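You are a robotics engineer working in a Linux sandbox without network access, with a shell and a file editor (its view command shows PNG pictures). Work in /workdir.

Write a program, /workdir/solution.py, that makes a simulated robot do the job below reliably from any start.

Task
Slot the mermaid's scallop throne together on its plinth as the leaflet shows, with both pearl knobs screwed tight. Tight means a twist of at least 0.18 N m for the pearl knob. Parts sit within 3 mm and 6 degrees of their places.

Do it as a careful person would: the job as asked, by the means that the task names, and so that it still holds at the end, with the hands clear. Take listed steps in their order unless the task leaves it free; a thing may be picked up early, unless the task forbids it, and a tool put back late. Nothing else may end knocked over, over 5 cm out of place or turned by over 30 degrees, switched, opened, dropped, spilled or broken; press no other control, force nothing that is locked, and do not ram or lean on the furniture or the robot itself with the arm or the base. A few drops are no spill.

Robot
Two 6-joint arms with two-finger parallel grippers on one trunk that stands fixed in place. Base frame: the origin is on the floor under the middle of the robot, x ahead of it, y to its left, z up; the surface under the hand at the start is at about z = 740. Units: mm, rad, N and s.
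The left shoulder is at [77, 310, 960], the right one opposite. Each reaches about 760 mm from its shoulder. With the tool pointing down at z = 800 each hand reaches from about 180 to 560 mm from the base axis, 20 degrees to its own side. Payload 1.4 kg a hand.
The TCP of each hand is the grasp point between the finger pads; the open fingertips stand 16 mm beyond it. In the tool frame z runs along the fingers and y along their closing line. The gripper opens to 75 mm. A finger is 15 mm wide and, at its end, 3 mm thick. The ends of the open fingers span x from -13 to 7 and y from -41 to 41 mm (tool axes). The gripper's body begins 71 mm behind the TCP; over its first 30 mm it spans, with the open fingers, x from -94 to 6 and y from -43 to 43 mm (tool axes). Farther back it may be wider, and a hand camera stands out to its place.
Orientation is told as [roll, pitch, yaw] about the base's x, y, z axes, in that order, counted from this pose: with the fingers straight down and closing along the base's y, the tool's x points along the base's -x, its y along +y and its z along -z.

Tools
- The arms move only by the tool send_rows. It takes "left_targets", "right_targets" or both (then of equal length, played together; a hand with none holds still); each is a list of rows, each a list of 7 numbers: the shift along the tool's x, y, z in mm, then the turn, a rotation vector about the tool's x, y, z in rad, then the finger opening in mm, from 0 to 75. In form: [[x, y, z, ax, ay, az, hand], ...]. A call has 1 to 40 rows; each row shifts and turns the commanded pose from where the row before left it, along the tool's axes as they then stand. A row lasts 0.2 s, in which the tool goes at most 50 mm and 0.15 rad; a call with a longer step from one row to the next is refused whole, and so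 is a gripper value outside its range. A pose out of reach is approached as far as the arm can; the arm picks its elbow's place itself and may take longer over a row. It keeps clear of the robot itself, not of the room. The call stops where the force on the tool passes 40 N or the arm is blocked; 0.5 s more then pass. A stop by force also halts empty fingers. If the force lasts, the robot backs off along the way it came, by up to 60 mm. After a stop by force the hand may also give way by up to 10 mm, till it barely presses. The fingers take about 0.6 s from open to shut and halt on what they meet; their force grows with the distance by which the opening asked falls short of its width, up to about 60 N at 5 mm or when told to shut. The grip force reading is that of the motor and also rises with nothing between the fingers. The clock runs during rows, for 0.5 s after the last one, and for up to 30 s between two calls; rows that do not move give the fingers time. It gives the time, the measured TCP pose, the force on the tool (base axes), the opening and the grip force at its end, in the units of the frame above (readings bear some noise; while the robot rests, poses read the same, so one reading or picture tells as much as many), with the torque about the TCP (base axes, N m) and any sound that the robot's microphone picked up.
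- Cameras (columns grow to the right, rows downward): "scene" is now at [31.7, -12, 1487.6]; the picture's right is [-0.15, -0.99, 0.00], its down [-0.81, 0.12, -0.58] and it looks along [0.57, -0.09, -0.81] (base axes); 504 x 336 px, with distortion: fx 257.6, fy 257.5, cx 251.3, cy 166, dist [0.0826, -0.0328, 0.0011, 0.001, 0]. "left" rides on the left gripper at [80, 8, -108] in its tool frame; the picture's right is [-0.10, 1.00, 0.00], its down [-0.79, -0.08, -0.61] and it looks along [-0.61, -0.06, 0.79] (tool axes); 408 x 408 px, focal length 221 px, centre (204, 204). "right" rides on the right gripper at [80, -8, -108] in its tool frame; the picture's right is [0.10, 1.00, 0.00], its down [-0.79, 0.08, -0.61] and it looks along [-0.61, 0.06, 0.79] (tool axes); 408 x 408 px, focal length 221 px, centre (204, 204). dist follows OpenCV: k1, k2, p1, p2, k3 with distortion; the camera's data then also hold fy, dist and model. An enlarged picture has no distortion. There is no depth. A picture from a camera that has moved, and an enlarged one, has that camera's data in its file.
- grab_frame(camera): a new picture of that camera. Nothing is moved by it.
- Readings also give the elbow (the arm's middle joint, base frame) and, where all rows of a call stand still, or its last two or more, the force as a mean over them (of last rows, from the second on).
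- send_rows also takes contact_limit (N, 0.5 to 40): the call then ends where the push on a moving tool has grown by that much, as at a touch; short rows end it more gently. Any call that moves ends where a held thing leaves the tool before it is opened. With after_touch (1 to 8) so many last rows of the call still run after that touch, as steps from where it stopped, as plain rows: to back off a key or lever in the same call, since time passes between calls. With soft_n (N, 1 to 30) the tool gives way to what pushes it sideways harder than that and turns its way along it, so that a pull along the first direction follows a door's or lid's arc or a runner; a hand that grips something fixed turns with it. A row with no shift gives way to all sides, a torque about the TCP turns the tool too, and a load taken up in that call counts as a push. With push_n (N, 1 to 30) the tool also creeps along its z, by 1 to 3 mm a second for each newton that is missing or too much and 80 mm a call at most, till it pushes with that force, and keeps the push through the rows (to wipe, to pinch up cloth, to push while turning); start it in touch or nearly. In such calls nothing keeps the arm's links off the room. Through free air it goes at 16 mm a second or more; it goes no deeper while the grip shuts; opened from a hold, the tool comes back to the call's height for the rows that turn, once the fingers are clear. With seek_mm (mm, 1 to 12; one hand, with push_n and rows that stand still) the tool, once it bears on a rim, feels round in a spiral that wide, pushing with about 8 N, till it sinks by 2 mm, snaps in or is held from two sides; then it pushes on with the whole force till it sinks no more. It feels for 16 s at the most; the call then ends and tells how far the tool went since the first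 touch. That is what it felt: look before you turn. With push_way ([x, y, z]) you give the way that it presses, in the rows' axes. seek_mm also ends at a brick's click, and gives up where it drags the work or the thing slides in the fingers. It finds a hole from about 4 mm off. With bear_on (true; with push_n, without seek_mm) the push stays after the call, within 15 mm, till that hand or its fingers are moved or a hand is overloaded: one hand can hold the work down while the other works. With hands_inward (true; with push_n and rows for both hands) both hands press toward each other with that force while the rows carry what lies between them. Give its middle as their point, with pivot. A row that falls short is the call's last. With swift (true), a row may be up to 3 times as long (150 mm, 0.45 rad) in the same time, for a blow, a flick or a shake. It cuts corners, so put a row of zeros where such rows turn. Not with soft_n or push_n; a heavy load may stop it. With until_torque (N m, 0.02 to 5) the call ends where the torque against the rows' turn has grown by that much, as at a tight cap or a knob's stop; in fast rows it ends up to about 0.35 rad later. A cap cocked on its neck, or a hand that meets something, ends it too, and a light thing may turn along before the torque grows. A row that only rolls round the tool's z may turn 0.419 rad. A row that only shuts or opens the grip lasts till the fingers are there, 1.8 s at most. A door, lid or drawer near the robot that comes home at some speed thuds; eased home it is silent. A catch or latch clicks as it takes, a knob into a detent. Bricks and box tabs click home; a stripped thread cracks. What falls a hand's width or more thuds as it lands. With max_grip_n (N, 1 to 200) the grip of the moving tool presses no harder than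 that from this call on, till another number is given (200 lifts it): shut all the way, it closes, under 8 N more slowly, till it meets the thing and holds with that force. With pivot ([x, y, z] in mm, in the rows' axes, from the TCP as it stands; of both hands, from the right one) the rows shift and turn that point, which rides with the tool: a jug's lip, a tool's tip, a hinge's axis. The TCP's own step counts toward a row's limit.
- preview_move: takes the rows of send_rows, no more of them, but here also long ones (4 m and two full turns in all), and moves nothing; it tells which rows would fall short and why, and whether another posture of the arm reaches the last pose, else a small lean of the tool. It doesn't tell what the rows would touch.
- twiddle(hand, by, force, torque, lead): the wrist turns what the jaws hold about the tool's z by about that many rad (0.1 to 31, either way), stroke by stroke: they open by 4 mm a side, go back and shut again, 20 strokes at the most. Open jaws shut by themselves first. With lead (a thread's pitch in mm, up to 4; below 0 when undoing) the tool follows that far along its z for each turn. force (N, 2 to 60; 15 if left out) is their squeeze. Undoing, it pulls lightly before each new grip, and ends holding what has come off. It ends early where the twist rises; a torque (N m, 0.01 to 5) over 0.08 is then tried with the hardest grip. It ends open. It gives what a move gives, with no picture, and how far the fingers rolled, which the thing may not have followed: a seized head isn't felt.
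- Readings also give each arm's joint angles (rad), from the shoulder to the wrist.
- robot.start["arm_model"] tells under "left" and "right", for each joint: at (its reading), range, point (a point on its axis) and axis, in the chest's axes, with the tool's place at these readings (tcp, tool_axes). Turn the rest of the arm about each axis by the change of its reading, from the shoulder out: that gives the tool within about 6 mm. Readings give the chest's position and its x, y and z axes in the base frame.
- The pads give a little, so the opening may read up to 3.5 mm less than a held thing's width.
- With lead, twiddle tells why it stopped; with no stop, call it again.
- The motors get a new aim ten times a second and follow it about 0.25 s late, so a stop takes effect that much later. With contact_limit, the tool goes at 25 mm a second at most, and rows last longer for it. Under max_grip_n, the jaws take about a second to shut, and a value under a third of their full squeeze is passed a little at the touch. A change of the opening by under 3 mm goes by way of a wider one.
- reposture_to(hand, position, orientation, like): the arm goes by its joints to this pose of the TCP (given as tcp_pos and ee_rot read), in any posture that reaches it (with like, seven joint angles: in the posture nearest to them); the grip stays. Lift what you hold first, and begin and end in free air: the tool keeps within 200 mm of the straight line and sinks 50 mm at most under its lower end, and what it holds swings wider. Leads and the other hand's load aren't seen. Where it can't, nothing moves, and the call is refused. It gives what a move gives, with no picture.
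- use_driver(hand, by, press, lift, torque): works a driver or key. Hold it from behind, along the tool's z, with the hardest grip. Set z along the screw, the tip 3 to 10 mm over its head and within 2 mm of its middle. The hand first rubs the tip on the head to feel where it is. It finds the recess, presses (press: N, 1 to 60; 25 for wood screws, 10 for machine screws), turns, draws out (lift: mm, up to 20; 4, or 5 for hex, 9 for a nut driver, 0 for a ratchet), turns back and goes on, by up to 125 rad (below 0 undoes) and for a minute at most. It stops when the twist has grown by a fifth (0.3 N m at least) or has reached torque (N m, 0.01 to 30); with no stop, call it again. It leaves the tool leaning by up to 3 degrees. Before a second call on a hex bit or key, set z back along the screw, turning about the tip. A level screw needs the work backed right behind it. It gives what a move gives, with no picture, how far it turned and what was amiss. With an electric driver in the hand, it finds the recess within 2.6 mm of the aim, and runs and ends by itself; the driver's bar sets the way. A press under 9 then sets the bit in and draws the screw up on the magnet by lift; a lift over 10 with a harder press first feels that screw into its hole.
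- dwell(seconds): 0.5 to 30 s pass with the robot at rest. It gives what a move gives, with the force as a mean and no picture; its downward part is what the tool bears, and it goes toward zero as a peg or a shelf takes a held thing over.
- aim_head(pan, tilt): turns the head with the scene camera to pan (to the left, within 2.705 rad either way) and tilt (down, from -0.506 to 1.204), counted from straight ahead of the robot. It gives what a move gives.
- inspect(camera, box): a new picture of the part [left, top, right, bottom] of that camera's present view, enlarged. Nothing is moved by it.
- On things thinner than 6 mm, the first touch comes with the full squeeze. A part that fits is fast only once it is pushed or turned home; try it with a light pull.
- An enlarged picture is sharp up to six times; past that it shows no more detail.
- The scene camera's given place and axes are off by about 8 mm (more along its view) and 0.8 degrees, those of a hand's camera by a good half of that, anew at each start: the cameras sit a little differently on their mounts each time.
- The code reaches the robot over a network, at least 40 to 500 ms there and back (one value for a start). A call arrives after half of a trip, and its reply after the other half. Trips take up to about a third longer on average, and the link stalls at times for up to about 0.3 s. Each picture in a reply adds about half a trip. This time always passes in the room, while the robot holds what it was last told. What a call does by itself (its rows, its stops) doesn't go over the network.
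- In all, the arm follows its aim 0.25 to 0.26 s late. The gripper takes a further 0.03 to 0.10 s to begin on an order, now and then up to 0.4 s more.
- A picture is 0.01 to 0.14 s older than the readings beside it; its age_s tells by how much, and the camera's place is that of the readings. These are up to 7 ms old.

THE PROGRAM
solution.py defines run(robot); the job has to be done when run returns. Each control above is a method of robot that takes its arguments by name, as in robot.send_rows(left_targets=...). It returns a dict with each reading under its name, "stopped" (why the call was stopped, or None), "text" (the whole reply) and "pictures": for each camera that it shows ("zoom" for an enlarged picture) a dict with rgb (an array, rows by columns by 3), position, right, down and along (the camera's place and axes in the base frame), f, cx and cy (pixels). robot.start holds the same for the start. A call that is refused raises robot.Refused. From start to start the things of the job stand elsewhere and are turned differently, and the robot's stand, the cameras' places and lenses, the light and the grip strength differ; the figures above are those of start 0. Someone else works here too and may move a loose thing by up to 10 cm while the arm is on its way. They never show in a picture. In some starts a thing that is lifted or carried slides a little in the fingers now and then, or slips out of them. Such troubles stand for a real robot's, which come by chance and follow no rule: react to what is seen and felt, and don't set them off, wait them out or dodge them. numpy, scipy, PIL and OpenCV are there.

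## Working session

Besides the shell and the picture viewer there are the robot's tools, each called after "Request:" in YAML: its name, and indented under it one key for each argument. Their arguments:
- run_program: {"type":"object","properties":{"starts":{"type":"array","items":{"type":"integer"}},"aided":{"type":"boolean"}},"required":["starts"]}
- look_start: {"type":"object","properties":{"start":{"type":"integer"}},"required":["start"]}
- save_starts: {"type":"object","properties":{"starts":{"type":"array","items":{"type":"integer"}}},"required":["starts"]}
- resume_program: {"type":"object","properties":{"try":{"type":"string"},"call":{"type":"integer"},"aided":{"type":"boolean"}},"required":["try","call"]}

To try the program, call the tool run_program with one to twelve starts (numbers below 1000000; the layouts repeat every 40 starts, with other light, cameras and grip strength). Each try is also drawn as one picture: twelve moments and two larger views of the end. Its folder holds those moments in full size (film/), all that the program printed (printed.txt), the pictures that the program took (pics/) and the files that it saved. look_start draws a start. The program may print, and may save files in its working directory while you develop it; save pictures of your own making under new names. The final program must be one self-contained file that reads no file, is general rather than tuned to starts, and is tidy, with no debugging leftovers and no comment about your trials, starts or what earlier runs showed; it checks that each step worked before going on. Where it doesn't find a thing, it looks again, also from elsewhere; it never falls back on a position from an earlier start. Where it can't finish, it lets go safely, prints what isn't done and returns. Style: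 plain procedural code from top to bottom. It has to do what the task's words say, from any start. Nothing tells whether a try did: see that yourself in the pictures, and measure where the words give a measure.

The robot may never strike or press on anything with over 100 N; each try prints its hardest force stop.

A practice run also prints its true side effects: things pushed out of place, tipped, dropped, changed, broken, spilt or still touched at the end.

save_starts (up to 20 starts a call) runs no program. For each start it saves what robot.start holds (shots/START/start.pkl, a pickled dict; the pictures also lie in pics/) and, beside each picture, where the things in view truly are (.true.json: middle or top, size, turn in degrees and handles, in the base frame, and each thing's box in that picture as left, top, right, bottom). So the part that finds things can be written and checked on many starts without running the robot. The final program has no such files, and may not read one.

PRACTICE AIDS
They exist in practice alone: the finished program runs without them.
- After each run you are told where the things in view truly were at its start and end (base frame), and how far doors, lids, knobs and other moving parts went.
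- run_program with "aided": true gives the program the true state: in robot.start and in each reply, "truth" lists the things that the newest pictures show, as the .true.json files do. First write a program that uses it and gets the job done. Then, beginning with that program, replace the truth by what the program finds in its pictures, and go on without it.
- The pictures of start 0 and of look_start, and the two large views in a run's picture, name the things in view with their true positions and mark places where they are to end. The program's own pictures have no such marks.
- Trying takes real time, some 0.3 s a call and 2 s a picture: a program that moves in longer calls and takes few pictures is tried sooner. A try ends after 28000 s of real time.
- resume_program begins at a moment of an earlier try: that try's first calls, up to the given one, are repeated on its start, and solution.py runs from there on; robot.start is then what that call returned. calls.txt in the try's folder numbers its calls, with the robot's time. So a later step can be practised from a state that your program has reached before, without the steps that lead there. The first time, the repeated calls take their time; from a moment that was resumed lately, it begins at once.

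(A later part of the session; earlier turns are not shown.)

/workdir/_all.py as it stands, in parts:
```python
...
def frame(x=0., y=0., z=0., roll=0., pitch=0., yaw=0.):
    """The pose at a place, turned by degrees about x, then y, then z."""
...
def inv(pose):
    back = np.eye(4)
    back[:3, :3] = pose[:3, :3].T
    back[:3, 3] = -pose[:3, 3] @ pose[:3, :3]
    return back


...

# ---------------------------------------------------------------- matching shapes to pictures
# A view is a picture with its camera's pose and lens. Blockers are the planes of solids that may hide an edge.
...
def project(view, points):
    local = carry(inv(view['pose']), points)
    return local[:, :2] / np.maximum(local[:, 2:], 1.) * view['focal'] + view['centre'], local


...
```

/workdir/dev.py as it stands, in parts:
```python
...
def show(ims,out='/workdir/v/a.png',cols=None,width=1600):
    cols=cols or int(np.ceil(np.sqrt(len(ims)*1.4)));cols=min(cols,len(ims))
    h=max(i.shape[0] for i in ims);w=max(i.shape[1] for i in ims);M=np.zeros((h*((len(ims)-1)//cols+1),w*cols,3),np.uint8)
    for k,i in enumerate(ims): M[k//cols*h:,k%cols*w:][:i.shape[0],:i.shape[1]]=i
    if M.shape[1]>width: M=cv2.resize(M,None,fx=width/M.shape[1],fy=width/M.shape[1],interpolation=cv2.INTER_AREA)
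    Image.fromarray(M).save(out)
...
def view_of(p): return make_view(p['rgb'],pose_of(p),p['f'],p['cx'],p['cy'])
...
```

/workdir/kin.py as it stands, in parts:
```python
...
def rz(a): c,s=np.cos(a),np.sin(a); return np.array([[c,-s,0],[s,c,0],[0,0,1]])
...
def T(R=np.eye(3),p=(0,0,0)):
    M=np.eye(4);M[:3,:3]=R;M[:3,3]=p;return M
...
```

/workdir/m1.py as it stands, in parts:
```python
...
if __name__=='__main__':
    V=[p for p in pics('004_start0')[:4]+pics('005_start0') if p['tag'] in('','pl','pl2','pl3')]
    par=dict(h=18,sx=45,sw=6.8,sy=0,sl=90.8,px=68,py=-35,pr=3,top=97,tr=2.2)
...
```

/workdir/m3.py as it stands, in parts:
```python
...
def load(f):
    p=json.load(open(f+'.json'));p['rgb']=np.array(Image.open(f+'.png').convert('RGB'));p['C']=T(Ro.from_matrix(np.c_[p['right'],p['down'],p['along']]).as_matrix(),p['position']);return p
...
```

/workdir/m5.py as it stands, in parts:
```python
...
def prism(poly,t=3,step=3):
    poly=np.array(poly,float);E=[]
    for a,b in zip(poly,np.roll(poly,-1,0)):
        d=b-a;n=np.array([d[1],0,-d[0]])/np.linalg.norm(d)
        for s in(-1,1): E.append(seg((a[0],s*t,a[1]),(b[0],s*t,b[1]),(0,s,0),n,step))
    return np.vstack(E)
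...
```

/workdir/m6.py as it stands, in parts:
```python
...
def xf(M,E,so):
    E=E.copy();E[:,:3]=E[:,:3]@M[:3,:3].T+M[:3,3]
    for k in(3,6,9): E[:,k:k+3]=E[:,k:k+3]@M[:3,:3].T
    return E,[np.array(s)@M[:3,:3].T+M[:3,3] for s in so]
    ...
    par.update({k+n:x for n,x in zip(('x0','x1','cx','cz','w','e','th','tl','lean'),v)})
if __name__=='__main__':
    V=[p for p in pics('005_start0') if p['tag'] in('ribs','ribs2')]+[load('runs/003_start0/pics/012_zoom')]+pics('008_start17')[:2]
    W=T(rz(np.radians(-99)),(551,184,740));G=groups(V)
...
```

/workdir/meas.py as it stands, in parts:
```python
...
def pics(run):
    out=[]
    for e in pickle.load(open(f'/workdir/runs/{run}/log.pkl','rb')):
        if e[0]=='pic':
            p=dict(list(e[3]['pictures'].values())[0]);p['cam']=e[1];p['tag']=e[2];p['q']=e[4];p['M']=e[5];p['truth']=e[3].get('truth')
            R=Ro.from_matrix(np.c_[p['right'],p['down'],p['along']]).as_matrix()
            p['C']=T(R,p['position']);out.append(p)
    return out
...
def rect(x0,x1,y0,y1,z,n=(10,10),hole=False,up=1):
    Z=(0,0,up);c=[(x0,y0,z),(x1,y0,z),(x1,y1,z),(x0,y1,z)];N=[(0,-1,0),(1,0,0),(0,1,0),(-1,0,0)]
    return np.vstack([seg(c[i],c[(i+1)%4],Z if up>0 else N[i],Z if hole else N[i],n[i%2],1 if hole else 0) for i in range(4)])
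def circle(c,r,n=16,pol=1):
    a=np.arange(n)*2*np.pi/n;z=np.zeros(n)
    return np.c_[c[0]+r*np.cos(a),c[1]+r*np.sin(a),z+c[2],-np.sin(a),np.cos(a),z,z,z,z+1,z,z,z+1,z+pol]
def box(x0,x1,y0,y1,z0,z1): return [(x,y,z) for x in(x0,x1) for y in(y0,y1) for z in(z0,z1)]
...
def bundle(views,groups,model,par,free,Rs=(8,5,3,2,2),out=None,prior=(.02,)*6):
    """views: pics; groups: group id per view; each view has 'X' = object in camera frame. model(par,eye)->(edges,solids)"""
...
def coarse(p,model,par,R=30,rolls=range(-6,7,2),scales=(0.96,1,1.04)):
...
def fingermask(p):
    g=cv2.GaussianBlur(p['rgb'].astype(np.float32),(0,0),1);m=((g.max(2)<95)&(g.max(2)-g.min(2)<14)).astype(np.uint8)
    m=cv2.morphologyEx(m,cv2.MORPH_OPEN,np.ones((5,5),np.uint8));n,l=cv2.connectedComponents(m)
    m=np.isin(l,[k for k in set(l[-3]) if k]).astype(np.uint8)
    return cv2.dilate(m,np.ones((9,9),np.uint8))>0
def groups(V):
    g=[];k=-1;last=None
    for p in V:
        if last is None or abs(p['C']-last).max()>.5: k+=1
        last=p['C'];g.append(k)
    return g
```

Request:
run_program:
  starts: [0,1,2,3,4,5,6,7,8,9]
  aided: true

```text
start 0: the program ran to its end; ended at 5 s after 7 calls; force stops 0; side effects: none; picture: runs/012_start0/film.png
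truly, at the start (base frame, mm): throne plinth middle [508.0, -123.0, 789.0], turned -102.0 degrees; teal side panel middle [441.0, -441.0, 783.0], turned -110.0 degrees; blue cross rail middle [362.0, -412.0, 763.0], turned -110.0 degrees; teal side panel middle [480.0, -456.0, 783.0], turned -110.0 degrees; blue cross rail middle [401.0, -427.0, 763.0], turned -110.0 degrees; throne seat middle [426.0, -270.0, 751.0], turned -26.0 degrees; pink shell rib middle [580.0, 255.0, 808.0], turned -99.0 degrees; yellow shell rib middle [603.0, 131.0, 803.0], turned -99.0 degrees; yellow shell rib middle [479.0, 151.0, 803.0], turned -99.0 degrees; orange shell rib middle [535.0, 240.0, 792.0], turned -99.0 degrees; orange shell rib middle [618.0, 227.0, 792.0], turned -99.0 degrees; purple shell rib middle [562.0, 138.0, 780.0], turned -99.0 degrees; purple shell rib middle [494.0, 250.0, 780.0], turned -99.0 degrees; red velvet cushion middle [592.0, 18.0, 749.0], turned -7.0 degrees; pearl knob middle [422.0, 21.0, 752.0], turned 107.0 degrees; pearl knob middle [319.0, -160.0, 752.0], turned 179.0 degrees
truly, at the end (base frame, mm): throne plinth middle [508.0, -123.0, 789.0], turned -102.0 degrees; teal side panel middle [441.0, -441.0, 783.0], turned -110.0 degrees; blue cross rail middle [362.0, -412.0, 763.0], turned -110.0 degrees; teal side panel middle [480.0, -456.0, 783.0], turned -110.0 degrees; blue cross rail middle [401.0, -427.0, 763.0], turned -110.0 degrees; throne seat middle [426.0, -270.0, 751.0], turned -26.0 degrees; pink shell rib middle [580.0, 255.0, 808.0], turned -99.0 degrees; yellow shell rib middle [603.0, 131.0, 803.0], turned -99.0 degrees; yellow shell rib middle [479.0, 151.0, 803.0], turned -99.0 degrees; orange shell rib middle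 [535.0, 240.0, 792.0], turned -99.0 degrees; orange shell rib middle [618.0, 227.0, 792.0], turned -99.0 degrees; purple shell rib middle [562.0, 138.0, 780.0], turned -99.0 degrees; purple shell rib middle [494.0, 250.0, 780.0], turned -99.0 degrees; red velvet cushion middle [592.0, 18.0, 749.0], turned -7.0 degrees; pearl knob middle [422.0, 21.0, 752.0], turned 107.0 degrees; pearl knob middle [319.0, -160.0, 752.0], turned 179.0 degrees
{'position': array([  28.4,  -11.2, 1483.8]), 'right': array([-0.15, -0.99,  0.  ]), 'down': array([-0.83,  0.13, -0.54]), 'along': array([ 0.53, -0.08, -0.84]), 'f': 257.6, 'cx': 251.3, 'cy': 166.0, 'fy': 257.5, 'dist': array([ 0.08, -0.03,  0.  ,  0.  ,  0.  ]), 'model': 'radial', 'age_s': 0.039}

start 1: the program ran to its end; ended at 5 s after 7 calls; force stops 0; side effects: none; picture: runs/012_start1/film.png
truly, at the start (base frame, mm): throne plinth middle [476.0, -107.0, 789.0], turned -104.0 degrees; teal side panel middle [445.0, -404.0, 783.0], turned -89.0 degrees; blue cross rail middle [361.0, -406.0, 763.0], turned -89.0 degrees; teal side panel middle [487.0, -403.0, 783.0], turned -89.0 degrees; blue cross rail middle [403.0, -405.0, 763.0], turned -89.0 degrees; throne seat middle [436.0, -265.0, 751.0], turned -9.0 degrees; pink shell rib middle [545.0, 290.0, 808.0], turned -99.0 degrees; yellow shell rib middle [568.0, 167.0, 803.0], turned -99.0 degrees; yellow shell rib middle [443.0, 187.0, 803.0], turned -99.0 degrees; orange shell rib middle [500.0, 275.0, 792.0], turned -99.0 degrees; orange shell rib middle [583.0, 262.0, 792.0], turned -99.0 degrees; purple shell rib middle [526.0, 173.0, 780.0], turned -99.0 degrees; purple shell rib middle [459.0, 285.0, 780.0], turned -99.0 degrees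; red velvet cushion middle [556.0, 55.0, 749.0], turned -13.0 degrees; pearl knob middle [328.0, -7.0, 752.0], turned 26.0 degrees; pearl knob middle [400.0, 29.0, 752.0], turned -121.0 degrees
truly, at the end (base frame, mm): throne plinth middle [476.0, -107.0, 789.0], turned -104.0 degrees; teal side panel middle [445.0, -404.0, 783.0], turned -89.0 degrees; blue cross rail middle [361.0, -406.0, 763.0], turned -89.0 degrees; teal side panel middle [487.0, -403.0, 783.0], turned -89.0 degrees; blue cross rail middle [403.0, -405.0, 763.0], turned -89.0 degrees; throne seat middle [436.0, -265.0, 751.0], turned -9.0 degrees; pink shell rib middle [545.0, 290.0, 808.0], turned -99.0 degrees; yellow shell rib middle [568.0, 167.0, 803.0], turned -99.0 degrees; yellow shell rib middle [443.0, 187.0, 803.0], turned -99.0 degrees; orange shell rib middle [500.0, 275.0, 792.0], turned -99.0 degrees; orange shell rib middle [583.0, 262.0, 792.0], turned -99.0 degrees; purple shell rib middle [526.0, 173.0, 780.0], turned -99.0 degrees; purple shell rib middle [459.0, 285.0, 780.0], turned -99.0 degrees; red velvet cushion middle [556.0, 55.0, 749.0], turned -13.0 degrees; pearl knob middle [328.0, -7.0, 752.0], turned 26.0 degrees; pearl knob middle [400.0, 29.0, 752.0], turned -121.0 degrees
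{'position': array([  28.4,  -11.2, 1483.9]), 'right': array([-0.15, -0.99,  0.  ]), 'down': array([-0.83,  0.13, -0.54]), 'along': array([ 0.53, -0.08, -0.84]), 'f': 206.7, 'cx': 251.3, 'cy': 166.0, 'fy': 206.6, 'dist': array([ 0.08, -0.03,  0.  ,  0.  ,  0.  ]), 'model': 'radial', 'age_s': 0.093}

start 2: the program ran to its end; ended at 6 s after 7 calls; force stops 0; side effects: none; picture: runs/012_start2/film.png
truly, at the start (base frame, mm): throne plinth middle [522.0, -169.0, 789.0], turned -95.0 degrees; teal side panel middle [471.0, -482.0, 783.0], turned -110.0 degrees; blue cross rail middle [392.0, -452.0, 763.0], turned -110.0 degrees; teal side panel middle [510.0, -496.0, 783.0], turned -110.0 degrees; blue cross rail middle [431.0, -467.0, 763.0], turned -110.0 degrees; throne seat middle [506.0, -336.0, 751.0], turned -9.0 degrees; pink shell rib middle [615.0, 219.0, 808.0], turned -99.0 degrees; yellow shell rib middle [638.0, 96.0, 803.0], turned -99.0 degrees; yellow shell rib middle [514.0, 116.0, 803.0], turned -99.0 degrees; orange shell rib middle [571.0, 205.0, 792.0], turned -99.0 degrees; orange shell rib middle [654.0, 191.0, 792.0], turned -99.0 degrees; purple shell rib middle [597.0, 102.0, 780.0], turned -99.0 degrees; purple shell rib middle [530.0, 214.0, 780.0], turned -99.0 degrees; red velvet cushion middle [626.0, -17.0, 749.0], turned -9.0 degrees; pearl knob middle [411.0, 75.0, 752.0], turned 99.0 degrees; pearl knob middle [428.0, -35.0, 752.0], turned 153.0 degrees
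truly, at the end (base frame, mm): throne plinth middle [522.0, -169.0, 789.0], turned -95.0 degrees; teal side panel middle [471.0, -482.0, 783.0], turned -110.0 degrees; blue cross rail middle [392.0, -452.0, 763.0], turned -110.0 degrees; teal side panel middle [510.0, -496.0, 783.0], turned -110.0 degrees; blue cross rail middle [431.0, -467.0, 763.0], turned -110.0 degrees; throne seat middle [506.0, -336.0, 751.0], turned -9.0 degrees; pink shell rib middle [615.0, 219.0, 808.0], turned -99.0 degrees; yellow shell rib middle [638.0, 96.0, 803.0], turned -99.0 degrees; yellow shell rib middle [514.0, 116.0, 803.0], turned -99.0 degrees; orange shell rib middle [571.0, 205.0, 792.0], turned -99.0 degrees; orange shell rib middle [654.0, 191.0, 792.0], turned -99.0 degrees; purple shell rib middle [597.0, 102.0, 780.0], turned -99.0 degrees; purple shell rib middle [530.0, 214.0, 780.0], turned -99.0 degrees; red velvet cushion middle [626.0, -17.0, 749.0], turned -9.0 degrees; pearl knob middle [411.0, 75.0, 752.0], turned 99.0 degrees; pearl knob middle [428.0, -35.0, 752.0], turned 153.0 degrees
{'position': array([  28.6,  -11.2, 1484. ]), 'right': array([-0.15, -0.99,  0.  ]), 'down': array([-0.83,  0.12, -0.54]), 'along': array([ 0.54, -0.08, -0.84]), 'f': 226.5, 'cx': 251.3, 'cy': 166.0, 'fy': 226.4, 'dist': array([ 0.08, -0.03,  0.  ,  0.  ,  0.  ]), 'model': 'radial', 'age_s': 0.125}

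start 3: the program ran to its end; ended at 6 s after 7 calls; force stops 0; side effects: none; picture: runs/012_start3/film.png
truly, at the start (base frame, mm): throne plinth middle [395.0, -82.0, 789.0], turned -99.0 degrees; teal side panel middle [395.0, -403.0, 783.0], turned -91.0 degrees; blue cross rail middle [311.0, -402.0, 763.0], turned -91.0 degrees; teal side panel middle [437.0, -403.0, 783.0], turned -91.0 degrees; blue cross rail middle [353.0, -403.0, 763.0], turned -91.0 degrees; throne seat middle [368.0, -256.0, 751.0], turned -5.0 degrees; pink shell rib middle [486.0, 282.0, 808.0], turned -105.0 degrees; yellow shell rib middle [496.0, 157.0, 803.0], turned -105.0 degrees; yellow shell rib middle [374.0, 190.0, 803.0], turned -105.0 degrees; orange shell rib middle [440.0, 272.0, 792.0], turned -105.0 degrees; orange shell rib middle [521.0, 250.0, 792.0], turned -105.0 degrees; purple shell rib middle [455.0, 167.0, 780.0], turned -105.0 degrees; purple shell rib middle [400.0, 286.0, 780.0], turned -105.0 degrees; red velvet cushion middle [486.0, 53.0, 749.0], turned -7.0 degrees; pearl knob middle [221.0, -136.0, 752.0], turned 135.0 degrees; pearl knob middle [576.0, 116.0, 752.0], turned -105.0 degrees
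truly, at the end (base frame, mm): throne plinth middle [395.0, -82.0, 789.0], turned -99.0 degrees; teal side panel middle [395.0, -403.0, 783.0], turned -91.0 degrees; blue cross rail middle [311.0, -402.0, 763.0], turned -91.0 degrees; teal side panel middle [437.0, -403.0, 783.0], turned -91.0 degrees; blue cross rail middle [353.0, -403.0, 763.0], turned -91.0 degrees; throne seat middle [368.0, -256.0, 751.0], turned -5.0 degrees; pink shell rib middle [486.0, 282.0, 808.0], turned -105.0 degrees; yellow shell rib middle [496.0, 157.0, 803.0], turned -105.0 degrees; yellow shell rib middle [374.0, 190.0, 803.0], turned -105.0 degrees; orange shell rib middle [440.0, 272.0, 792.0], turned -105.0 degrees; orange shell rib middle [521.0, 250.0, 792.0], turned -105.0 degrees; purple shell rib middle [455.0, 167.0, 780.0], turned -105.0 degrees; purple shell rib middle [400.0, 286.0, 780.0], turned -105.0 degrees; red velvet cushion middle [486.0, 53.0, 749.0], turned -7.0 degrees; pearl knob middle [221.0, -136.0, 752.0], turned 135.0 degrees; pearl knob middle [576.0, 116.0, 752.0], turned -105.0 degrees
{'position': array([  28.4,  -11.4, 1483.9]), 'right': array([-0.15, -0.99,  0.  ]), 'down': array([-0.83,  0.13, -0.54]), 'along': array([ 0.53, -0.08, -0.84]), 'f': 196.4, 'cx': 251.3, 'cy': 166.0, 'fy': 196.4, 'dist': array([ 0.08, -0.03,  0.  ,  0.  ,  0.  ]), 'model': 'radial', 'age_s': 0.044}

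start 4: the program ran to its end; ended at 5 s after 7 calls; force stops 0; side effects: none; picture: runs/012_start4/film.png
truly, at the start (base frame, mm): throne plinth middle [507.0, -135.0, 789.0], turned -85.0 degrees; teal side panel middle [455.0, -442.0, 783.0], turned -88.0 degrees; blue cross rail middle [372.0, -444.0, 763.0], turned -88.0 degrees; teal side panel middle [497.0, -441.0, 783.0], turned -88.0 degrees; blue cross rail middle [414.0, -443.0, 763.0], turned -88.0 degrees; throne seat middle [471.0, -300.0, 751.0], turned -9.0 degrees; pink shell rib middle [580.0, 255.0, 808.0], turned -99.0 degrees; yellow shell rib middle [603.0, 132.0, 803.0], turned -99.0 degrees; yellow shell rib middle [479.0, 151.0, 803.0], turned -99.0 degrees; orange shell rib middle [535.0, 240.0, 792.0], turned -99.0 degrees; orange shell rib middle [618.0, 227.0, 792.0], turned -99.0 degrees; purple shell rib middle [561.0, 138.0, 780.0], turned -99.0 degrees; purple shell rib middle [494.0, 250.0, 780.0], turned -99.0 degrees; red velvet cushion middle [592.0, 18.0, 749.0], turned -7.0 degrees; pearl knob middle [423.0, 18.0, 752.0], turned 40.0 degrees; pearl knob middle [459.0, 50.0, 752.0], turned -110.0 degrees
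truly, at the end (base frame, mm): throne plinth middle [507.0, -135.0, 789.0], turned -85.0 degrees; teal side panel middle [455.0, -442.0, 783.0], turned -88.0 degrees; blue cross rail middle [372.0, -444.0, 763.0], turned -88.0 degrees; teal side panel middle [497.0, -441.0, 783.0], turned -88.0 degrees; blue cross rail middle [414.0, -443.0, 763.0], turned -88.0 degrees; throne seat middle [471.0, -300.0, 751.0], turned -9.0 degrees; pink shell rib middle [580.0, 255.0, 808.0], turned -99.0 degrees; yellow shell rib middle [603.0, 132.0, 803.0], turned -99.0 degrees; yellow shell rib middle [479.0, 151.0, 803.0], turned -99.0 degrees; orange shell rib middle [535.0, 240.0, 792.0], turned -99.0 degrees; orange shell rib middle [618.0, 227.0, 792.0], turned -99.0 degrees; purple shell rib middle [561.0, 138.0, 780.0], turned -99.0 degrees; purple shell rib middle [494.0, 250.0, 780.0], turned -99.0 degrees; red velvet cushion middle [592.0, 18.0, 749.0], turned -7.0 degrees; pearl knob middle [423.0, 18.0, 752.0], turned 40.0 degrees; pearl knob middle [459.0, 50.0, 752.0], turned -110.0 degrees
{'position': array([  28.6,  -11.2, 1484.1]), 'right': array([-0.15, -0.99,  0.  ]), 'down': array([-0.83,  0.12, -0.54]), 'along': array([ 0.54, -0.08, -0.84]), 'f': 198.6, 'cx': 251.3, 'cy': 166.0, 'fy': 198.5, 'dist': array([ 0.08, -0.03,  0.  ,  0.  ,  0.  ]), 'model': 'radial', 'age_s': 0.07}

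start 5: the program ran to its end; ended at 5 s after 7 calls; force stops 0; side effects: none; picture: runs/012_start5/film.png
truly, at the start (base frame, mm): throne plinth middle [504.0, -140.0, 789.0], turned -107.0 degrees; teal side panel middle [428.0, -449.0, 783.0], turned -116.0 degrees; blue cross rail middle [353.0, -412.0, 763.0], turned -116.0 degrees; teal side panel middle [466.0, -468.0, 783.0], turned -116.0 degrees; blue cross rail middle [391.0, -430.0, 763.0], turned -116.0 degrees; throne seat middle [471.0, -300.0, 751.0], turned -9.0 degrees; pink shell rib middle [580.0, 255.0, 808.0], turned -99.0 degrees; yellow shell rib middle [603.0, 131.0, 803.0], turned -99.0 degrees; yellow shell rib middle [479.0, 151.0, 803.0], turned -99.0 degrees; orange shell rib middle [535.0, 240.0, 792.0], turned -99.0 degrees; orange shell rib middle [618.0, 227.0, 792.0], turned -99.0 degrees; purple shell rib middle [562.0, 138.0, 780.0], turned -99.0 degrees; purple shell rib middle [494.0, 250.0, 780.0], turned -99.0 degrees; red velvet cushion middle [592.0, 18.0, 749.0], turned -7.0 degrees; pearl knob middle [437.0, 20.0, 752.0], turned 153.0 degrees; pearl knob middle [356.0, -2.0, 752.0], turned -55.0 degrees
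truly, at the end (base frame, mm): throne plinth middle [504.0, -140.0, 789.0], turned -107.0 degrees; teal side panel middle [428.0, -449.0, 783.0], turned -116.0 degrees; blue cross rail middle [353.0, -412.0, 763.0], turned -116.0 degrees; teal side panel middle [466.0, -468.0, 783.0], turned -116.0 degrees; blue cross rail middle [391.0, -430.0, 763.0], turned -116.0 degrees; throne seat middle [471.0, -300.0, 751.0], turned -9.0 degrees; pink shell rib middle [580.0, 255.0, 808.0], turned -99.0 degrees; yellow shell rib middle [603.0, 131.0, 803.0], turned -99.0 degrees; yellow shell rib middle [479.0, 151.0, 803.0], turned -99.0 degrees; orange shell rib middle [535.0, 240.0, 792.0], turned -99.0 degrees; orange shell rib middle [618.0, 227.0, 792.0], turned -99.0 degrees; purple shell rib middle [562.0, 138.0, 780.0], turned -99.0 degrees; purple shell rib middle [494.0, 250.0, 780.0], turned -99.0 degrees; red velvet cushion middle [592.0, 18.0, 749.0], turned -7.0 degrees; pearl knob middle [437.0, 20.0, 752.0], turned 153.0 degrees; pearl knob middle [356.0, -2.0, 752.0], turned -55.0 degrees
{'position': array([  28.5,  -11.4, 1483.9]), 'right': array([-0.15, -0.99,  0.  ]), 'down': array([-0.83,  0.13, -0.54]), 'along': array([ 0.53, -0.08, -0.84]), 'f': 234.3, 'cx': 251.3, 'cy': 166.0, 'fy': 234.2, 'dist': array([ 0.08, -0.03,  0.  ,  0.  ,  0.  ]), 'model': 'radial', 'age_s': 0.05}

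start 6: the program ran to its end; ended at 6 s after 7 calls; force stops 0; side effects: none; picture: runs/012_start6/film.png
truly, at the start (base frame, mm): throne plinth middle [431.0, -124.0, 789.0], turned -114.0 degrees; teal side panel middle [377.0, -450.0, 783.0], turned -103.0 degrees; blue cross rail middle [296.0, -430.0, 763.0], turned -103.0 degrees; teal side panel middle [418.0, -459.0, 783.0], turned -103.0 degrees; blue cross rail middle [337.0, -440.0, 763.0], turned -103.0 degrees; throne seat middle [400.0, -300.0, 751.0], turned -9.0 degrees; pink shell rib middle [509.0, 255.0, 808.0], turned -99.0 degrees; yellow shell rib middle [532.0, 131.0, 803.0], turned -99.0 degrees; yellow shell rib middle [408.0, 151.0, 803.0], turned -99.0 degrees; orange shell rib middle [464.0, 240.0, 792.0], turned -99.0 degrees; orange shell rib middle [547.0, 227.0, 792.0], turned -99.0 degrees; purple shell rib middle [491.0, 138.0, 780.0], turned -99.0 degrees; purple shell rib middle [424.0, 250.0, 780.0], turned -99.0 degrees; red velvet cushion middle [521.0, 18.0, 749.0], turned -7.0 degrees; pearl knob middle [327.0, 84.0, 752.0], turned 168.0 degrees; pearl knob middle [280.0, -42.0, 752.0], turned 30.0 degrees
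truly, at the end (base frame, mm): throne plinth middle [431.0, -124.0, 789.0], turned -114.0 degrees; teal side panel middle [377.0, -450.0, 783.0], turned -103.0 degrees; blue cross rail middle [296.0, -430.0, 763.0], turned -103.0 degrees; teal side panel middle [418.0, -459.0, 783.0], turned -103.0 degrees; blue cross rail middle [337.0, -440.0, 763.0], turned -103.0 degrees; throne seat middle [400.0, -300.0, 751.0], turned -9.0 degrees; pink shell rib middle [509.0, 255.0, 808.0], turned -99.0 degrees; yellow shell rib middle [532.0, 131.0, 803.0], turned -99.0 degrees; yellow shell rib middle [408.0, 151.0, 803.0], turned -99.0 degrees; orange shell rib middle [464.0, 240.0, 792.0], turned -99.0 degrees; orange shell rib middle [547.0, 227.0, 792.0], turned -99.0 degrees; purple shell rib middle [491.0, 138.0, 780.0], turned -99.0 degrees; purple shell rib middle [424.0, 250.0, 780.0], turned -99.0 degrees; red velvet cushion middle [521.0, 18.0, 749.0], turned -7.0 degrees; pearl knob middle [327.0, 84.0, 752.0], turned 168.0 degrees; pearl knob middle [280.0, -42.0, 752.0], turned 30.0 degrees
{'position': array([  28.5,  -11.3, 1484. ]), 'right': array([-0.15, -0.99,  0.  ]), 'down': array([-0.83,  0.13, -0.54]), 'along': array([ 0.54, -0.08, -0.84]), 'f': 251.8, 'cx': 251.3, 'cy': 166.0, 'fy': 251.7, 'dist': array([ 0.08, -0.03,  0.  ,  0.  ,  0.  ]), 'model': 'radial', 'age_s': 0.034}

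start 7: the program ran to its end; ended at 6 s after 7 calls; force stops 0; side effects: none; picture: runs/012_start7/film.png
truly, at the start (base frame, mm): throne plinth middle [455.0, -92.0, 789.0], turned -107.0 degrees; teal side panel middle [392.0, -417.0, 783.0], turned -108.0 degrees; blue cross rail middle [313.0, -391.0, 763.0], turned -108.0 degrees; teal side panel middle [432.0, -430.0, 783.0], turned -108.0 degrees; blue cross rail middle [352.0, -404.0, 763.0], turned -108.0 degrees; throne seat middle [435.0, -265.0, 751.0], turned -9.0 degrees; pink shell rib middle [545.0, 290.0, 808.0], turned -99.0 degrees; yellow shell rib middle [568.0, 167.0, 803.0], turned -99.0 degrees; yellow shell rib middle [443.0, 187.0, 803.0], turned -99.0 degrees; orange shell rib middle [500.0, 275.0, 792.0], turned -99.0 degrees; orange shell rib middle [583.0, 262.0, 792.0], turned -99.0 degrees; purple shell rib middle [526.0, 173.0, 780.0], turned -99.0 degrees; purple shell rib middle [459.0, 285.0, 780.0], turned -99.0 degrees; red velvet cushion middle [557.0, 53.0, 749.0], turned -7.0 degrees; pearl knob middle [343.0, 6.0, 752.0], turned 161.0 degrees; pearl knob middle [372.0, 130.0, 752.0], turned -26.0 degrees
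truly, at the end (base frame, mm): throne plinth middle [455.0, -92.0, 789.0], turned -107.0 degrees; teal side panel middle [392.0, -417.0, 783.0], turned -108.0 degrees; blue cross rail middle [313.0, -391.0, 763.0], turned -108.0 degrees; teal side panel middle [432.0, -430.0, 783.0], turned -108.0 degrees; blue cross rail middle [352.0, -404.0, 763.0], turned -108.0 degrees; throne seat middle [435.0, -265.0, 751.0], turned -9.0 degrees; pink shell rib middle [545.0, 290.0, 808.0], turned -99.0 degrees; yellow shell rib middle [568.0, 167.0, 803.0], turned -99.0 degrees; yellow shell rib middle [443.0, 187.0, 803.0], turned -99.0 degrees; orange shell rib middle [500.0, 275.0, 792.0], turned -99.0 degrees; orange shell rib middle [583.0, 262.0, 792.0], turned -99.0 degrees; purple shell rib middle [526.0, 173.0, 780.0], turned -99.0 degrees; purple shell rib middle [459.0, 285.0, 780.0], turned -99.0 degrees; red velvet cushion middle [557.0, 53.0, 749.0], turned -7.0 degrees; pearl knob middle [343.0, 6.0, 752.0], turned 161.0 degrees; pearl knob middle [372.0, 130.0, 752.0], turned -26.0 degrees
{'position': array([  28.6,  -11.3, 1484.1]), 'right': array([-0.15, -0.99,  0.  ]), 'down': array([-0.83,  0.13, -0.54]), 'along': array([ 0.54, -0.08, -0.84]), 'f': 204.2, 'cx': 251.3, 'cy': 166.0, 'fy': 204.1, 'dist': array([ 0.08, -0.03,  0.  ,  0.  ,  0.  ]), 'model': 'radial', 'age_s': 0.023}

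start 8: the program ran to its end; ended at 6 s after 7 calls; force stops 0; side effects: none; picture: runs/012_start8/film.png
truly, at the start (base frame, mm): throne plinth middle [469.0, -224.0, 789.0], turned -84.0 degrees; teal side panel middle [415.0, -534.0, 783.0], turned -98.0 degrees; blue cross rail middle [332.0, -522.0, 763.0], turned -98.0 degrees; teal side panel middle [457.0, -540.0, 783.0], turned -98.0 degrees; blue cross rail middle [373.0, -528.0, 763.0], turned -98.0 degrees; throne seat middle [432.0, -393.0, 751.0], turned -8.0 degrees; pink shell rib middle [564.0, 134.0, 808.0], turned -117.0 degrees; yellow shell rib middle [549.0, 10.0, 803.0], turned -117.0 degrees; yellow shell rib middle [436.0, 67.0, 803.0], turned -117.0 degrees; orange shell rib middle [517.0, 134.0, 792.0], turned -117.0 degrees; orange shell rib middle [592.0, 96.0, 792.0], turned -117.0 degrees; purple shell rib middle [511.0, 29.0, 780.0], turned -117.0 degrees; purple shell rib middle [481.0, 156.0, 780.0], turned -117.0 degrees; red velvet cushion middle [557.0, -88.0, 749.0], turned -7.0 degrees; pearl knob middle [360.0, -115.0, 752.0], turned -145.0 degrees; pearl knob middle [310.0, -324.0, 752.0], turned -30.0 degrees
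truly, at the end (base frame, mm): throne plinth middle [469.0, -224.0, 789.0], turned -84.0 degrees; teal side panel middle [415.0, -534.0, 783.0], turned -98.0 degrees; blue cross rail middle [332.0, -522.0, 763.0], turned -98.0 degrees; teal side panel middle [457.0, -540.0, 783.0], turned -98.0 degrees; blue cross rail middle [373.0, -528.0, 763.0], turned -98.0 degrees; throne seat middle [432.0, -393.0, 751.0], turned -8.0 degrees; pink shell rib middle [564.0, 134.0, 808.0], turned -117.0 degrees; yellow shell rib middle [549.0, 10.0, 803.0], turned -117.0 degrees; yellow shell rib middle [436.0, 67.0, 803.0], turned -117.0 degrees; orange shell rib middle [517.0, 134.0, 792.0], turned -117.0 degrees; orange shell rib middle [592.0, 96.0, 792.0], turned -117.0 degrees; purple shell rib middle [511.0, 29.0, 780.0], turned -117.0 degrees; purple shell rib middle [481.0, 156.0, 780.0], turned -117.0 degrees; red velvet cushion middle [557.0, -88.0, 749.0], turned -7.0 degrees; pearl knob middle [360.0, -115.0, 752.0], turned -145.0 degrees; pearl knob middle [310.0, -324.0, 752.0], turned -30.0 degrees
{'position': array([  28.6,  -11.3, 1484.1]), 'right': array([-0.15, -0.99,  0.  ]), 'down': array([-0.83,  0.12, -0.54]), 'along': array([ 0.54, -0.08, -0.84]), 'f': 255.0, 'cx': 251.3, 'cy': 166.0, 'fy': 254.9, 'dist': array([ 0.08, -0.03,  0.  ,  0.  ,  0.  ]), 'model': 'radial', 'age_s': 0.036}

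start 9: the program ran to its end; ended at 5 s after 7 calls; force stops 0; side effects: none; picture: runs/012_start9/film.png
truly, at the start (base frame, mm): throne plinth middle [474.0, -89.0, 789.0], turned -99.0 degrees; teal side panel middle [515.0, -430.0, 783.0], turned -110.0 degrees; blue cross rail middle [435.0, -402.0, 763.0], turned -110.0 degrees; teal side panel middle [554.0, -444.0, 783.0], turned -110.0 degrees; blue cross rail middle [475.0, -416.0, 763.0], turned -110.0 degrees; throne seat middle [419.0, -267.0, 751.0], turned -13.0 degrees; pink shell rib middle [545.0, 290.0, 808.0], turned -99.0 degrees; yellow shell rib middle [568.0, 167.0, 803.0], turned -99.0 degrees; yellow shell rib middle [443.0, 187.0, 803.0], turned -99.0 degrees; orange shell rib middle [500.0, 275.0, 792.0], turned -99.0 degrees; orange shell rib middle [583.0, 262.0, 792.0], turned -99.0 degrees; purple shell rib middle [526.0, 173.0, 780.0], turned -99.0 degrees; purple shell rib middle [459.0, 285.0, 780.0], turned -99.0 degrees; red velvet cushion middle [519.0, 64.0, 749.0], turned -43.0 degrees; pearl knob middle [311.0, -175.0, 752.0], turned -153.0 degrees; pearl knob middle [312.0, 43.0, 752.0], turned 81.0 degrees
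truly, at the end (base frame, mm): throne plinth middle [474.0, -89.0, 789.0], turned -99.0 degrees; teal side panel middle [515.0, -430.0, 783.0], turned -110.0 degrees; blue cross rail middle [435.0, -402.0, 763.0], turned -110.0 degrees; teal side panel middle [554.0, -444.0, 783.0], turned -110.0 degrees; blue cross rail middle [475.0, -416.0, 763.0], turned -110.0 degrees; throne seat middle [419.0, -267.0, 751.0], turned -13.0 degrees; pink shell rib middle [545.0, 290.0, 808.0], turned -99.0 degrees; yellow shell rib middle [568.0, 167.0, 803.0], turned -99.0 degrees; yellow shell rib middle [443.0, 187.0, 803.0], turned -99.0 degrees; orange shell rib middle [500.0, 275.0, 792.0], turned -99.0 degrees; orange shell rib middle [583.0, 262.0, 792.0], turned -99.0 degrees; purple shell rib middle [526.0, 173.0, 780.0], turned -99.0 degrees; purple shell rib middle [459.0, 285.0, 780.0], turned -99.0 degrees; red velvet cushion middle [519.0, 64.0, 749.0], turned -43.0 degrees; pearl knob middle [311.0, -175.0, 752.0], turned -153.0 degrees; pearl knob middle [312.0, 43.0, 752.0], turned 81.0 degrees
{'position': array([  28.4,  -11.3, 1483.8]), 'right': array([-0.15, -0.99,  0.  ]), 'down': array([-0.83,  0.13, -0.54]), 'along': array([ 0.53, -0.08, -0.84]), 'f': 261.2, 'cx': 251.3, 'cy': 166.0, 'fy': 261.1, 'dist': array([ 0.08, -0.03,  0.  ,  0.  ,  0.  ]), 'model': 'radial', 'age_s': 0.025}
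```

```bash
cd /workdir; cat > m9.py <<'EOF'
from dev import *
def tiles(s):
    L=pickle.load(open(f'/workdir/runs/012_start{s}/log.pkl','rb'))
    return [view_of(list(e[3]['pictures'].values())[0]) for e in L if e[0]=='pic'][1:]
def mosaic(V,res=1.5,box=(100,760,-700,500)):
    eye=V[0]['pose'][:3,3];f=(eye[2]-740)/res
    pose=frame(*eye,roll=180,yaw=-90)
    cx=(box[3]-eye[1])/res;cy=(box[1]-eye[0])/res;size=(int((box[3]-box[2])/res),int((box[1]-box[0])/res))
    K=np.array([[f,0,cx-.5],[0,f,cy-.5],[0,0,1]]);out=np.zeros((size[1],size[0],3),np.float32)
    for v in V:
        Kv=np.array([[v['focal'],0,v['centre'][0]],[0,v['focal'],v['centre'][1]],[0,0,1]])
        H=K@pose[:3,:3].T@v['pose'][:3,:3]@np.linalg.inv(Kv)
        cv2.warpPerspective(v['image'],H,size,out,cv2.INTER_LINEAR,cv2.BORDER_TRANSPARENT)
    return dict(image=out,pose=pose,focal=f,centre=K[:2,2])
if __name__=='__main__':
    ims=[]
    for s in (0,2,3,7,8,9):
        v=mosaic(tiles(s));im=(v['image']*1.3).clip(0,255).astype(np.uint8)
        for x in range(200,800,100):
            for y in range(-600,500,100):
                u=project(v,[(x,y,740)])[0][0].astype(int);cv2.circle(im,tuple(u),2,(255,0,0),-1)
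                if x==200:cv2.putText(im,str(y),tuple(u+(-15,15)),0,.4,(255,255,0))
                if y==400:cv2.putText(im,str(x),tuple(u+(-35,5)),0,.4,(255,255,0))
        ims.append(im)
    show(ims,cols=2)
EOF
python3 m9.py
```

```text
(no output)
```

View /workdir/v/a.png

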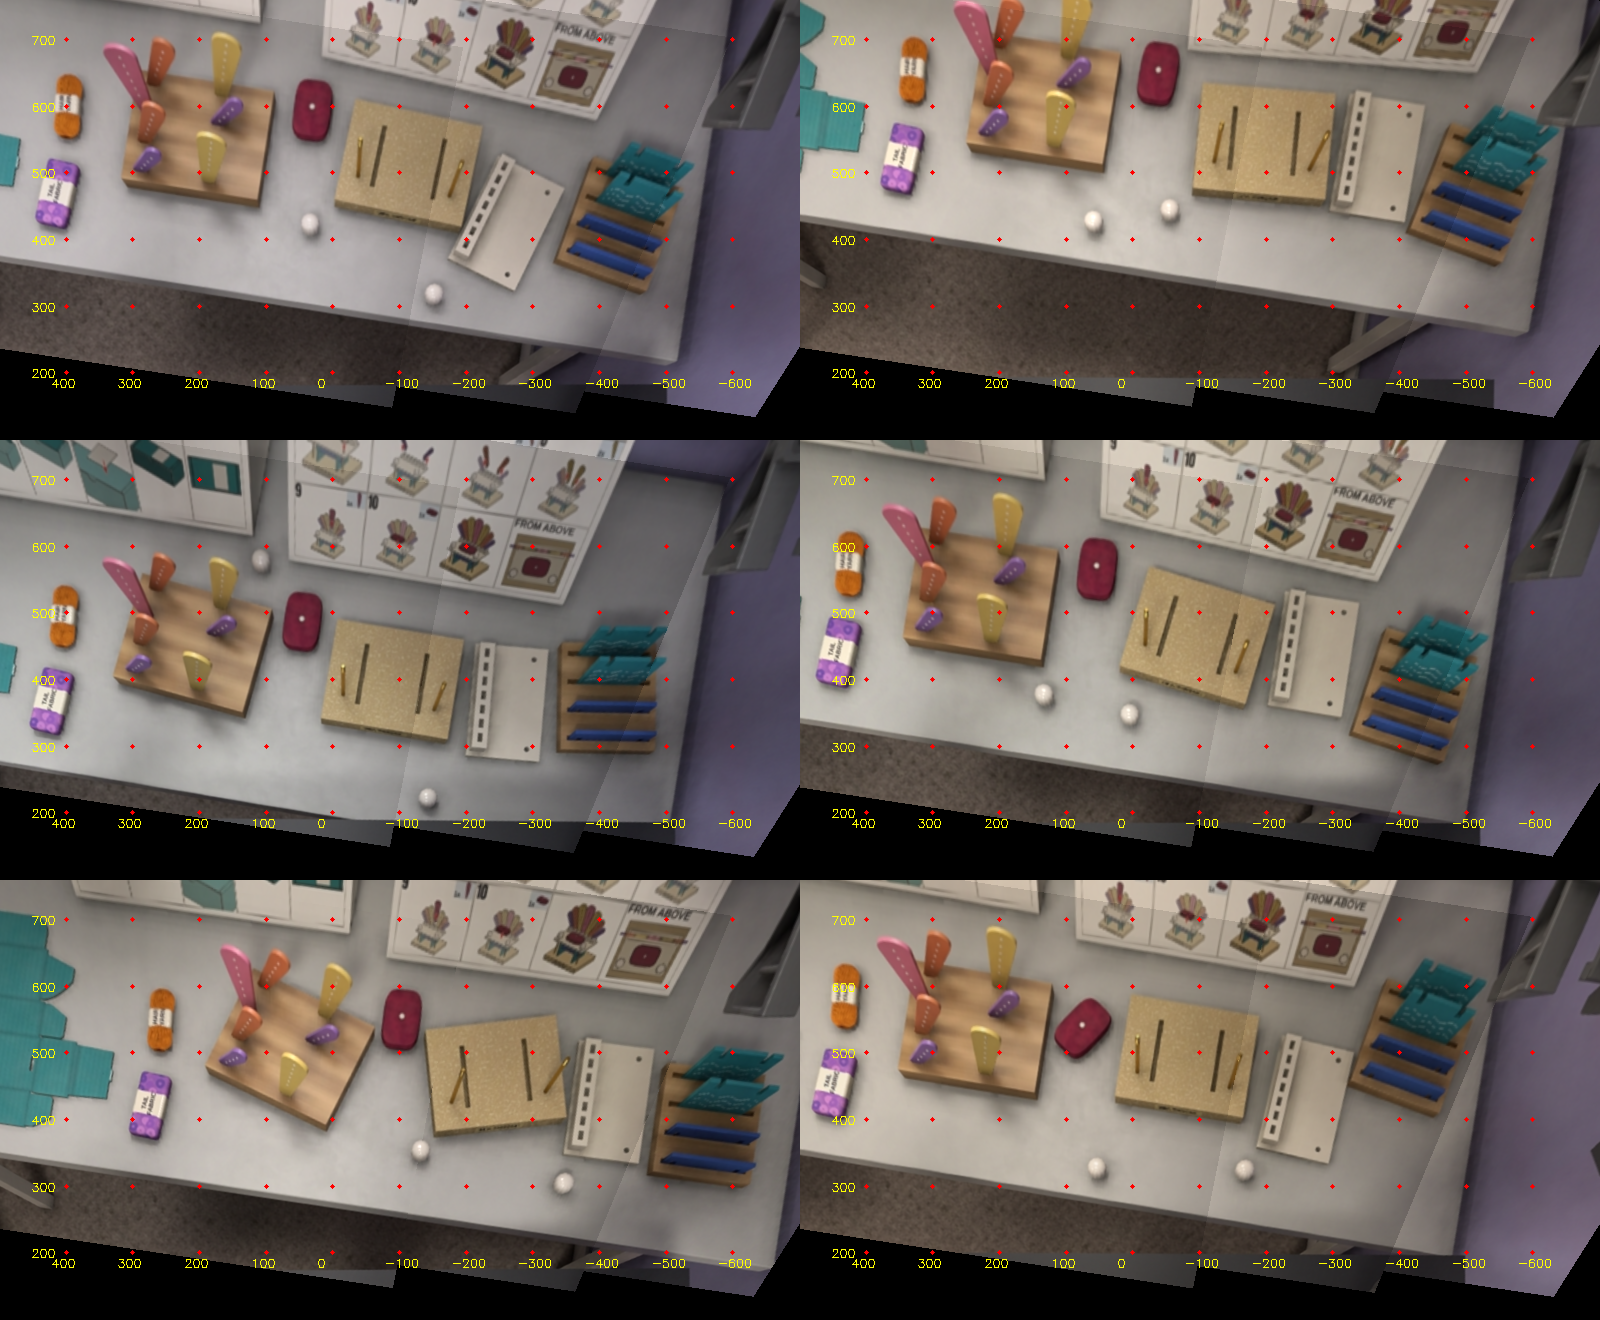

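```bash
cd /workdir; cat > m10.py <<'EOF'
from meas import *
from m3 import load
from m5 import prism
from m6 import xf
def notched(L,H,n,top):
    xs=np.repeat((L/2,n+3.4,n-3.4,3.4-n,-3.4-n,-L/2),2)[1:-1];o=[(-L/2,0),(L/2,0)]+[(x,H-z) for x,z in zip(xs,(0,0,15,15,0,0,15,15,0,0))]
    if not top:o=[(-x,H-z) for x,z in o]
    return prism(o,3,6),[box(-L/2,L/2,-3,3,0 if top else 15,H-15 if top else H)]
def rack(a,eye):
    h=a['h'];x=a['L']/2;y=a['W']/2
    E=[rect(-x,x,-y,y,h,(24,24)),rect(-x,x,-y,y,0,(10,10),up=-1)];so=[box(-x,x,-y,y,0,h)]
    for r in range(4):
        py=(r-1.5)*42
        E.append(rect(-a['ml']/2,a['ml']/2,py-a['mw']/2,py+a['mw']/2,h,(16,3),True))
        e,s=xf(T(p=(0,py,a['z'])),*(notched(a['rl'],a['rh'],a['rn'],0) if r<2 else notched(a['pl'],a['ph'],a['pn'],1)));E.append(e);so+=s
    return np.vstack(E),so
par=dict(h=17,L=140,W=160,ml=120,mw=7,z=8,rl=116,rh=30,rn=45,pl=90,ph=70,pn=28)
V=[p for p in pics('005_start0') if p['tag']=='rack'];V8=[p for p in pics('008_start17') if p['cam']=='right' and p['tag']=='pre'][:2];V+=V8
G=groups(V)
for p,g in zip(V,G):
    W=T(rz(np.radians(-110)),(421,-434,740)) if g==0 else T(rz(np.radians(-114)),(372,-384,740))
    p['mask']=fingermask(p)
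    if p['f']<230: p['X']=inv(p['C'])@W;X=coarse(p,rack,par,R=40)
    p['X']=X
bundle(V,G,rack,par,[],Rs=(10,7))
par=bundle(V,G,rack,par,['h','L','W','ml','z'],Rs=(10,7,5,4))
par=bundle(V,G,rack,par,['h','L','W','ml','mw','z','rh','rn','pl','ph','pn'],Rs=(4,3,2,2),out='v/a.png')
V=pics('008_start17');W=pics('004_start0');print([(p['cam'],p['tag']) for p in W])
show([V[i]['rgb'] for i in (37,38,39,40,42,44)]+[W[i]['rgb'] for i in range(4,6)]+[W[i]['rgb'] for i in range(10,14)],'v/b.png',4)
EOF
OMP_NUM_THREADS=1 python3 m10.py
```

```text
n 1293 med 0.62 {}
n 1337 med 0.39 {'h': 3.91, 'L': 140.57, 'W': 159.86, 'ml': 122.76, 'z': -3.15}
n 1309 med 0.27 {'h': 11.62, 'L': 140.22, 'W': 157.94, 'ml': 122.54, 'mw': 7.73, 'z': 4.26, 'rh': 28.85, 'rn': 45.09, 'pl': 89.7, 'ph': 69.8, 'pn': 28.09}
[('right', ''), ('right', ''), ('right', ''), ('right', ''), ('right', ''), ('right', ''), ('right', ''), ('right', ''), ('right', ''), ('right', ''), ('right', ''), ('right', ''), ('right', ''), ('right', '')]
```

View /workdir/v/b.png

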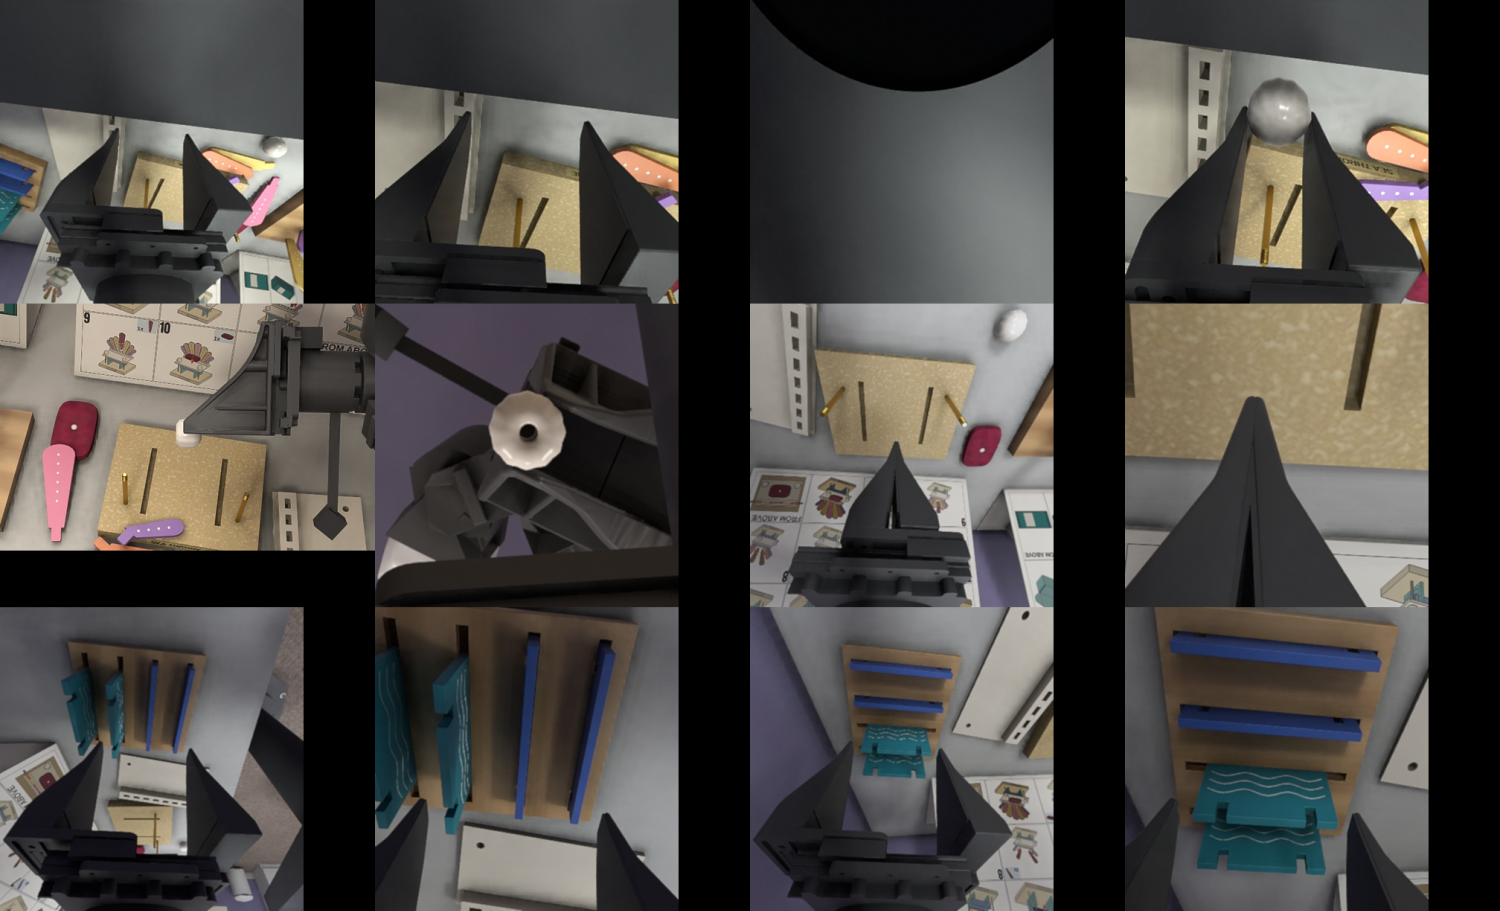

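```bash
cd /workdir; python3 - <<'EOF'
s=open('m10.py').read()
s=s.replace("V+=V8","V+=V8;V=pics('004_start0')[10:14]+V").replace("if g==0 else","if g<3 else").replace("h=17","h=16").replace("ml=120","ml=122.6")
s=s.replace("['h','L','W','ml','z']","['L','W','ml']").replace("['h','L','W','ml','mw','z','rh','rn','pl','ph','pn']","['h','L','W','ml','mw','rl','rh','rn','ph','pn']")
s=s[:s.index("V=pics('008_start17');W=")]+"""
V=pics('008_start17');Z=lambda a,k:cv2.resize(a,None,fx=k,fy=k,interpolation=cv2.INTER_CUBIC)
W=pics('005_start0')
print(V[42]['f'],V[42]['C'],V[42]['M']['right'],V[44]['f'])
show([Z(V[42]['rgb'][145:205,225:285],8),Z(V[40]['rgb'][90:210,147:267],4),Z(V[44]['rgb'][110:230,145:265],4),Z(W[16]['rgb'][270:390,65:185],4),Z(W[17]['rgb'][175:235,320:380],8),Z(W[10]['rgb'][150:240,285:375],5)],'v/b.png',3)
"""
open('m10.py','w').write(s)
EOF
OMP_NUM_THREADS=1 python3 m10.py
```

```text
n 2750 med 0.46 {}
n 2636 med 0.36 {'L': 139.9, 'W': 159.93, 'ml': 122.11}
n 2493 med 0.26 {'h': 14.99, 'L': 139.69, 'W': 159.91, 'ml': 121.94, 'mw': 7.38, 'rl': 115.22, 'rh': 28.79, 'rn': 44.97, 'ph': 68.64, 'pn': 28.02}
868.4 [[   0.     -0.87    0.49   25.4 ]
 [  -1.     -0.      0.      0.1 ]
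 [  -0.     -0.49   -0.87 1480.  ]
 [   0.      0.      0.      1.  ]] [[ -0.86  -0.5    0.05 330.3 ]
 [  0.     0.11   0.99 -58.7 ]
 [ -0.5    0.86  -0.09 960.5 ]
 [  0.     0.     0.     1.  ]] 1128.2
```

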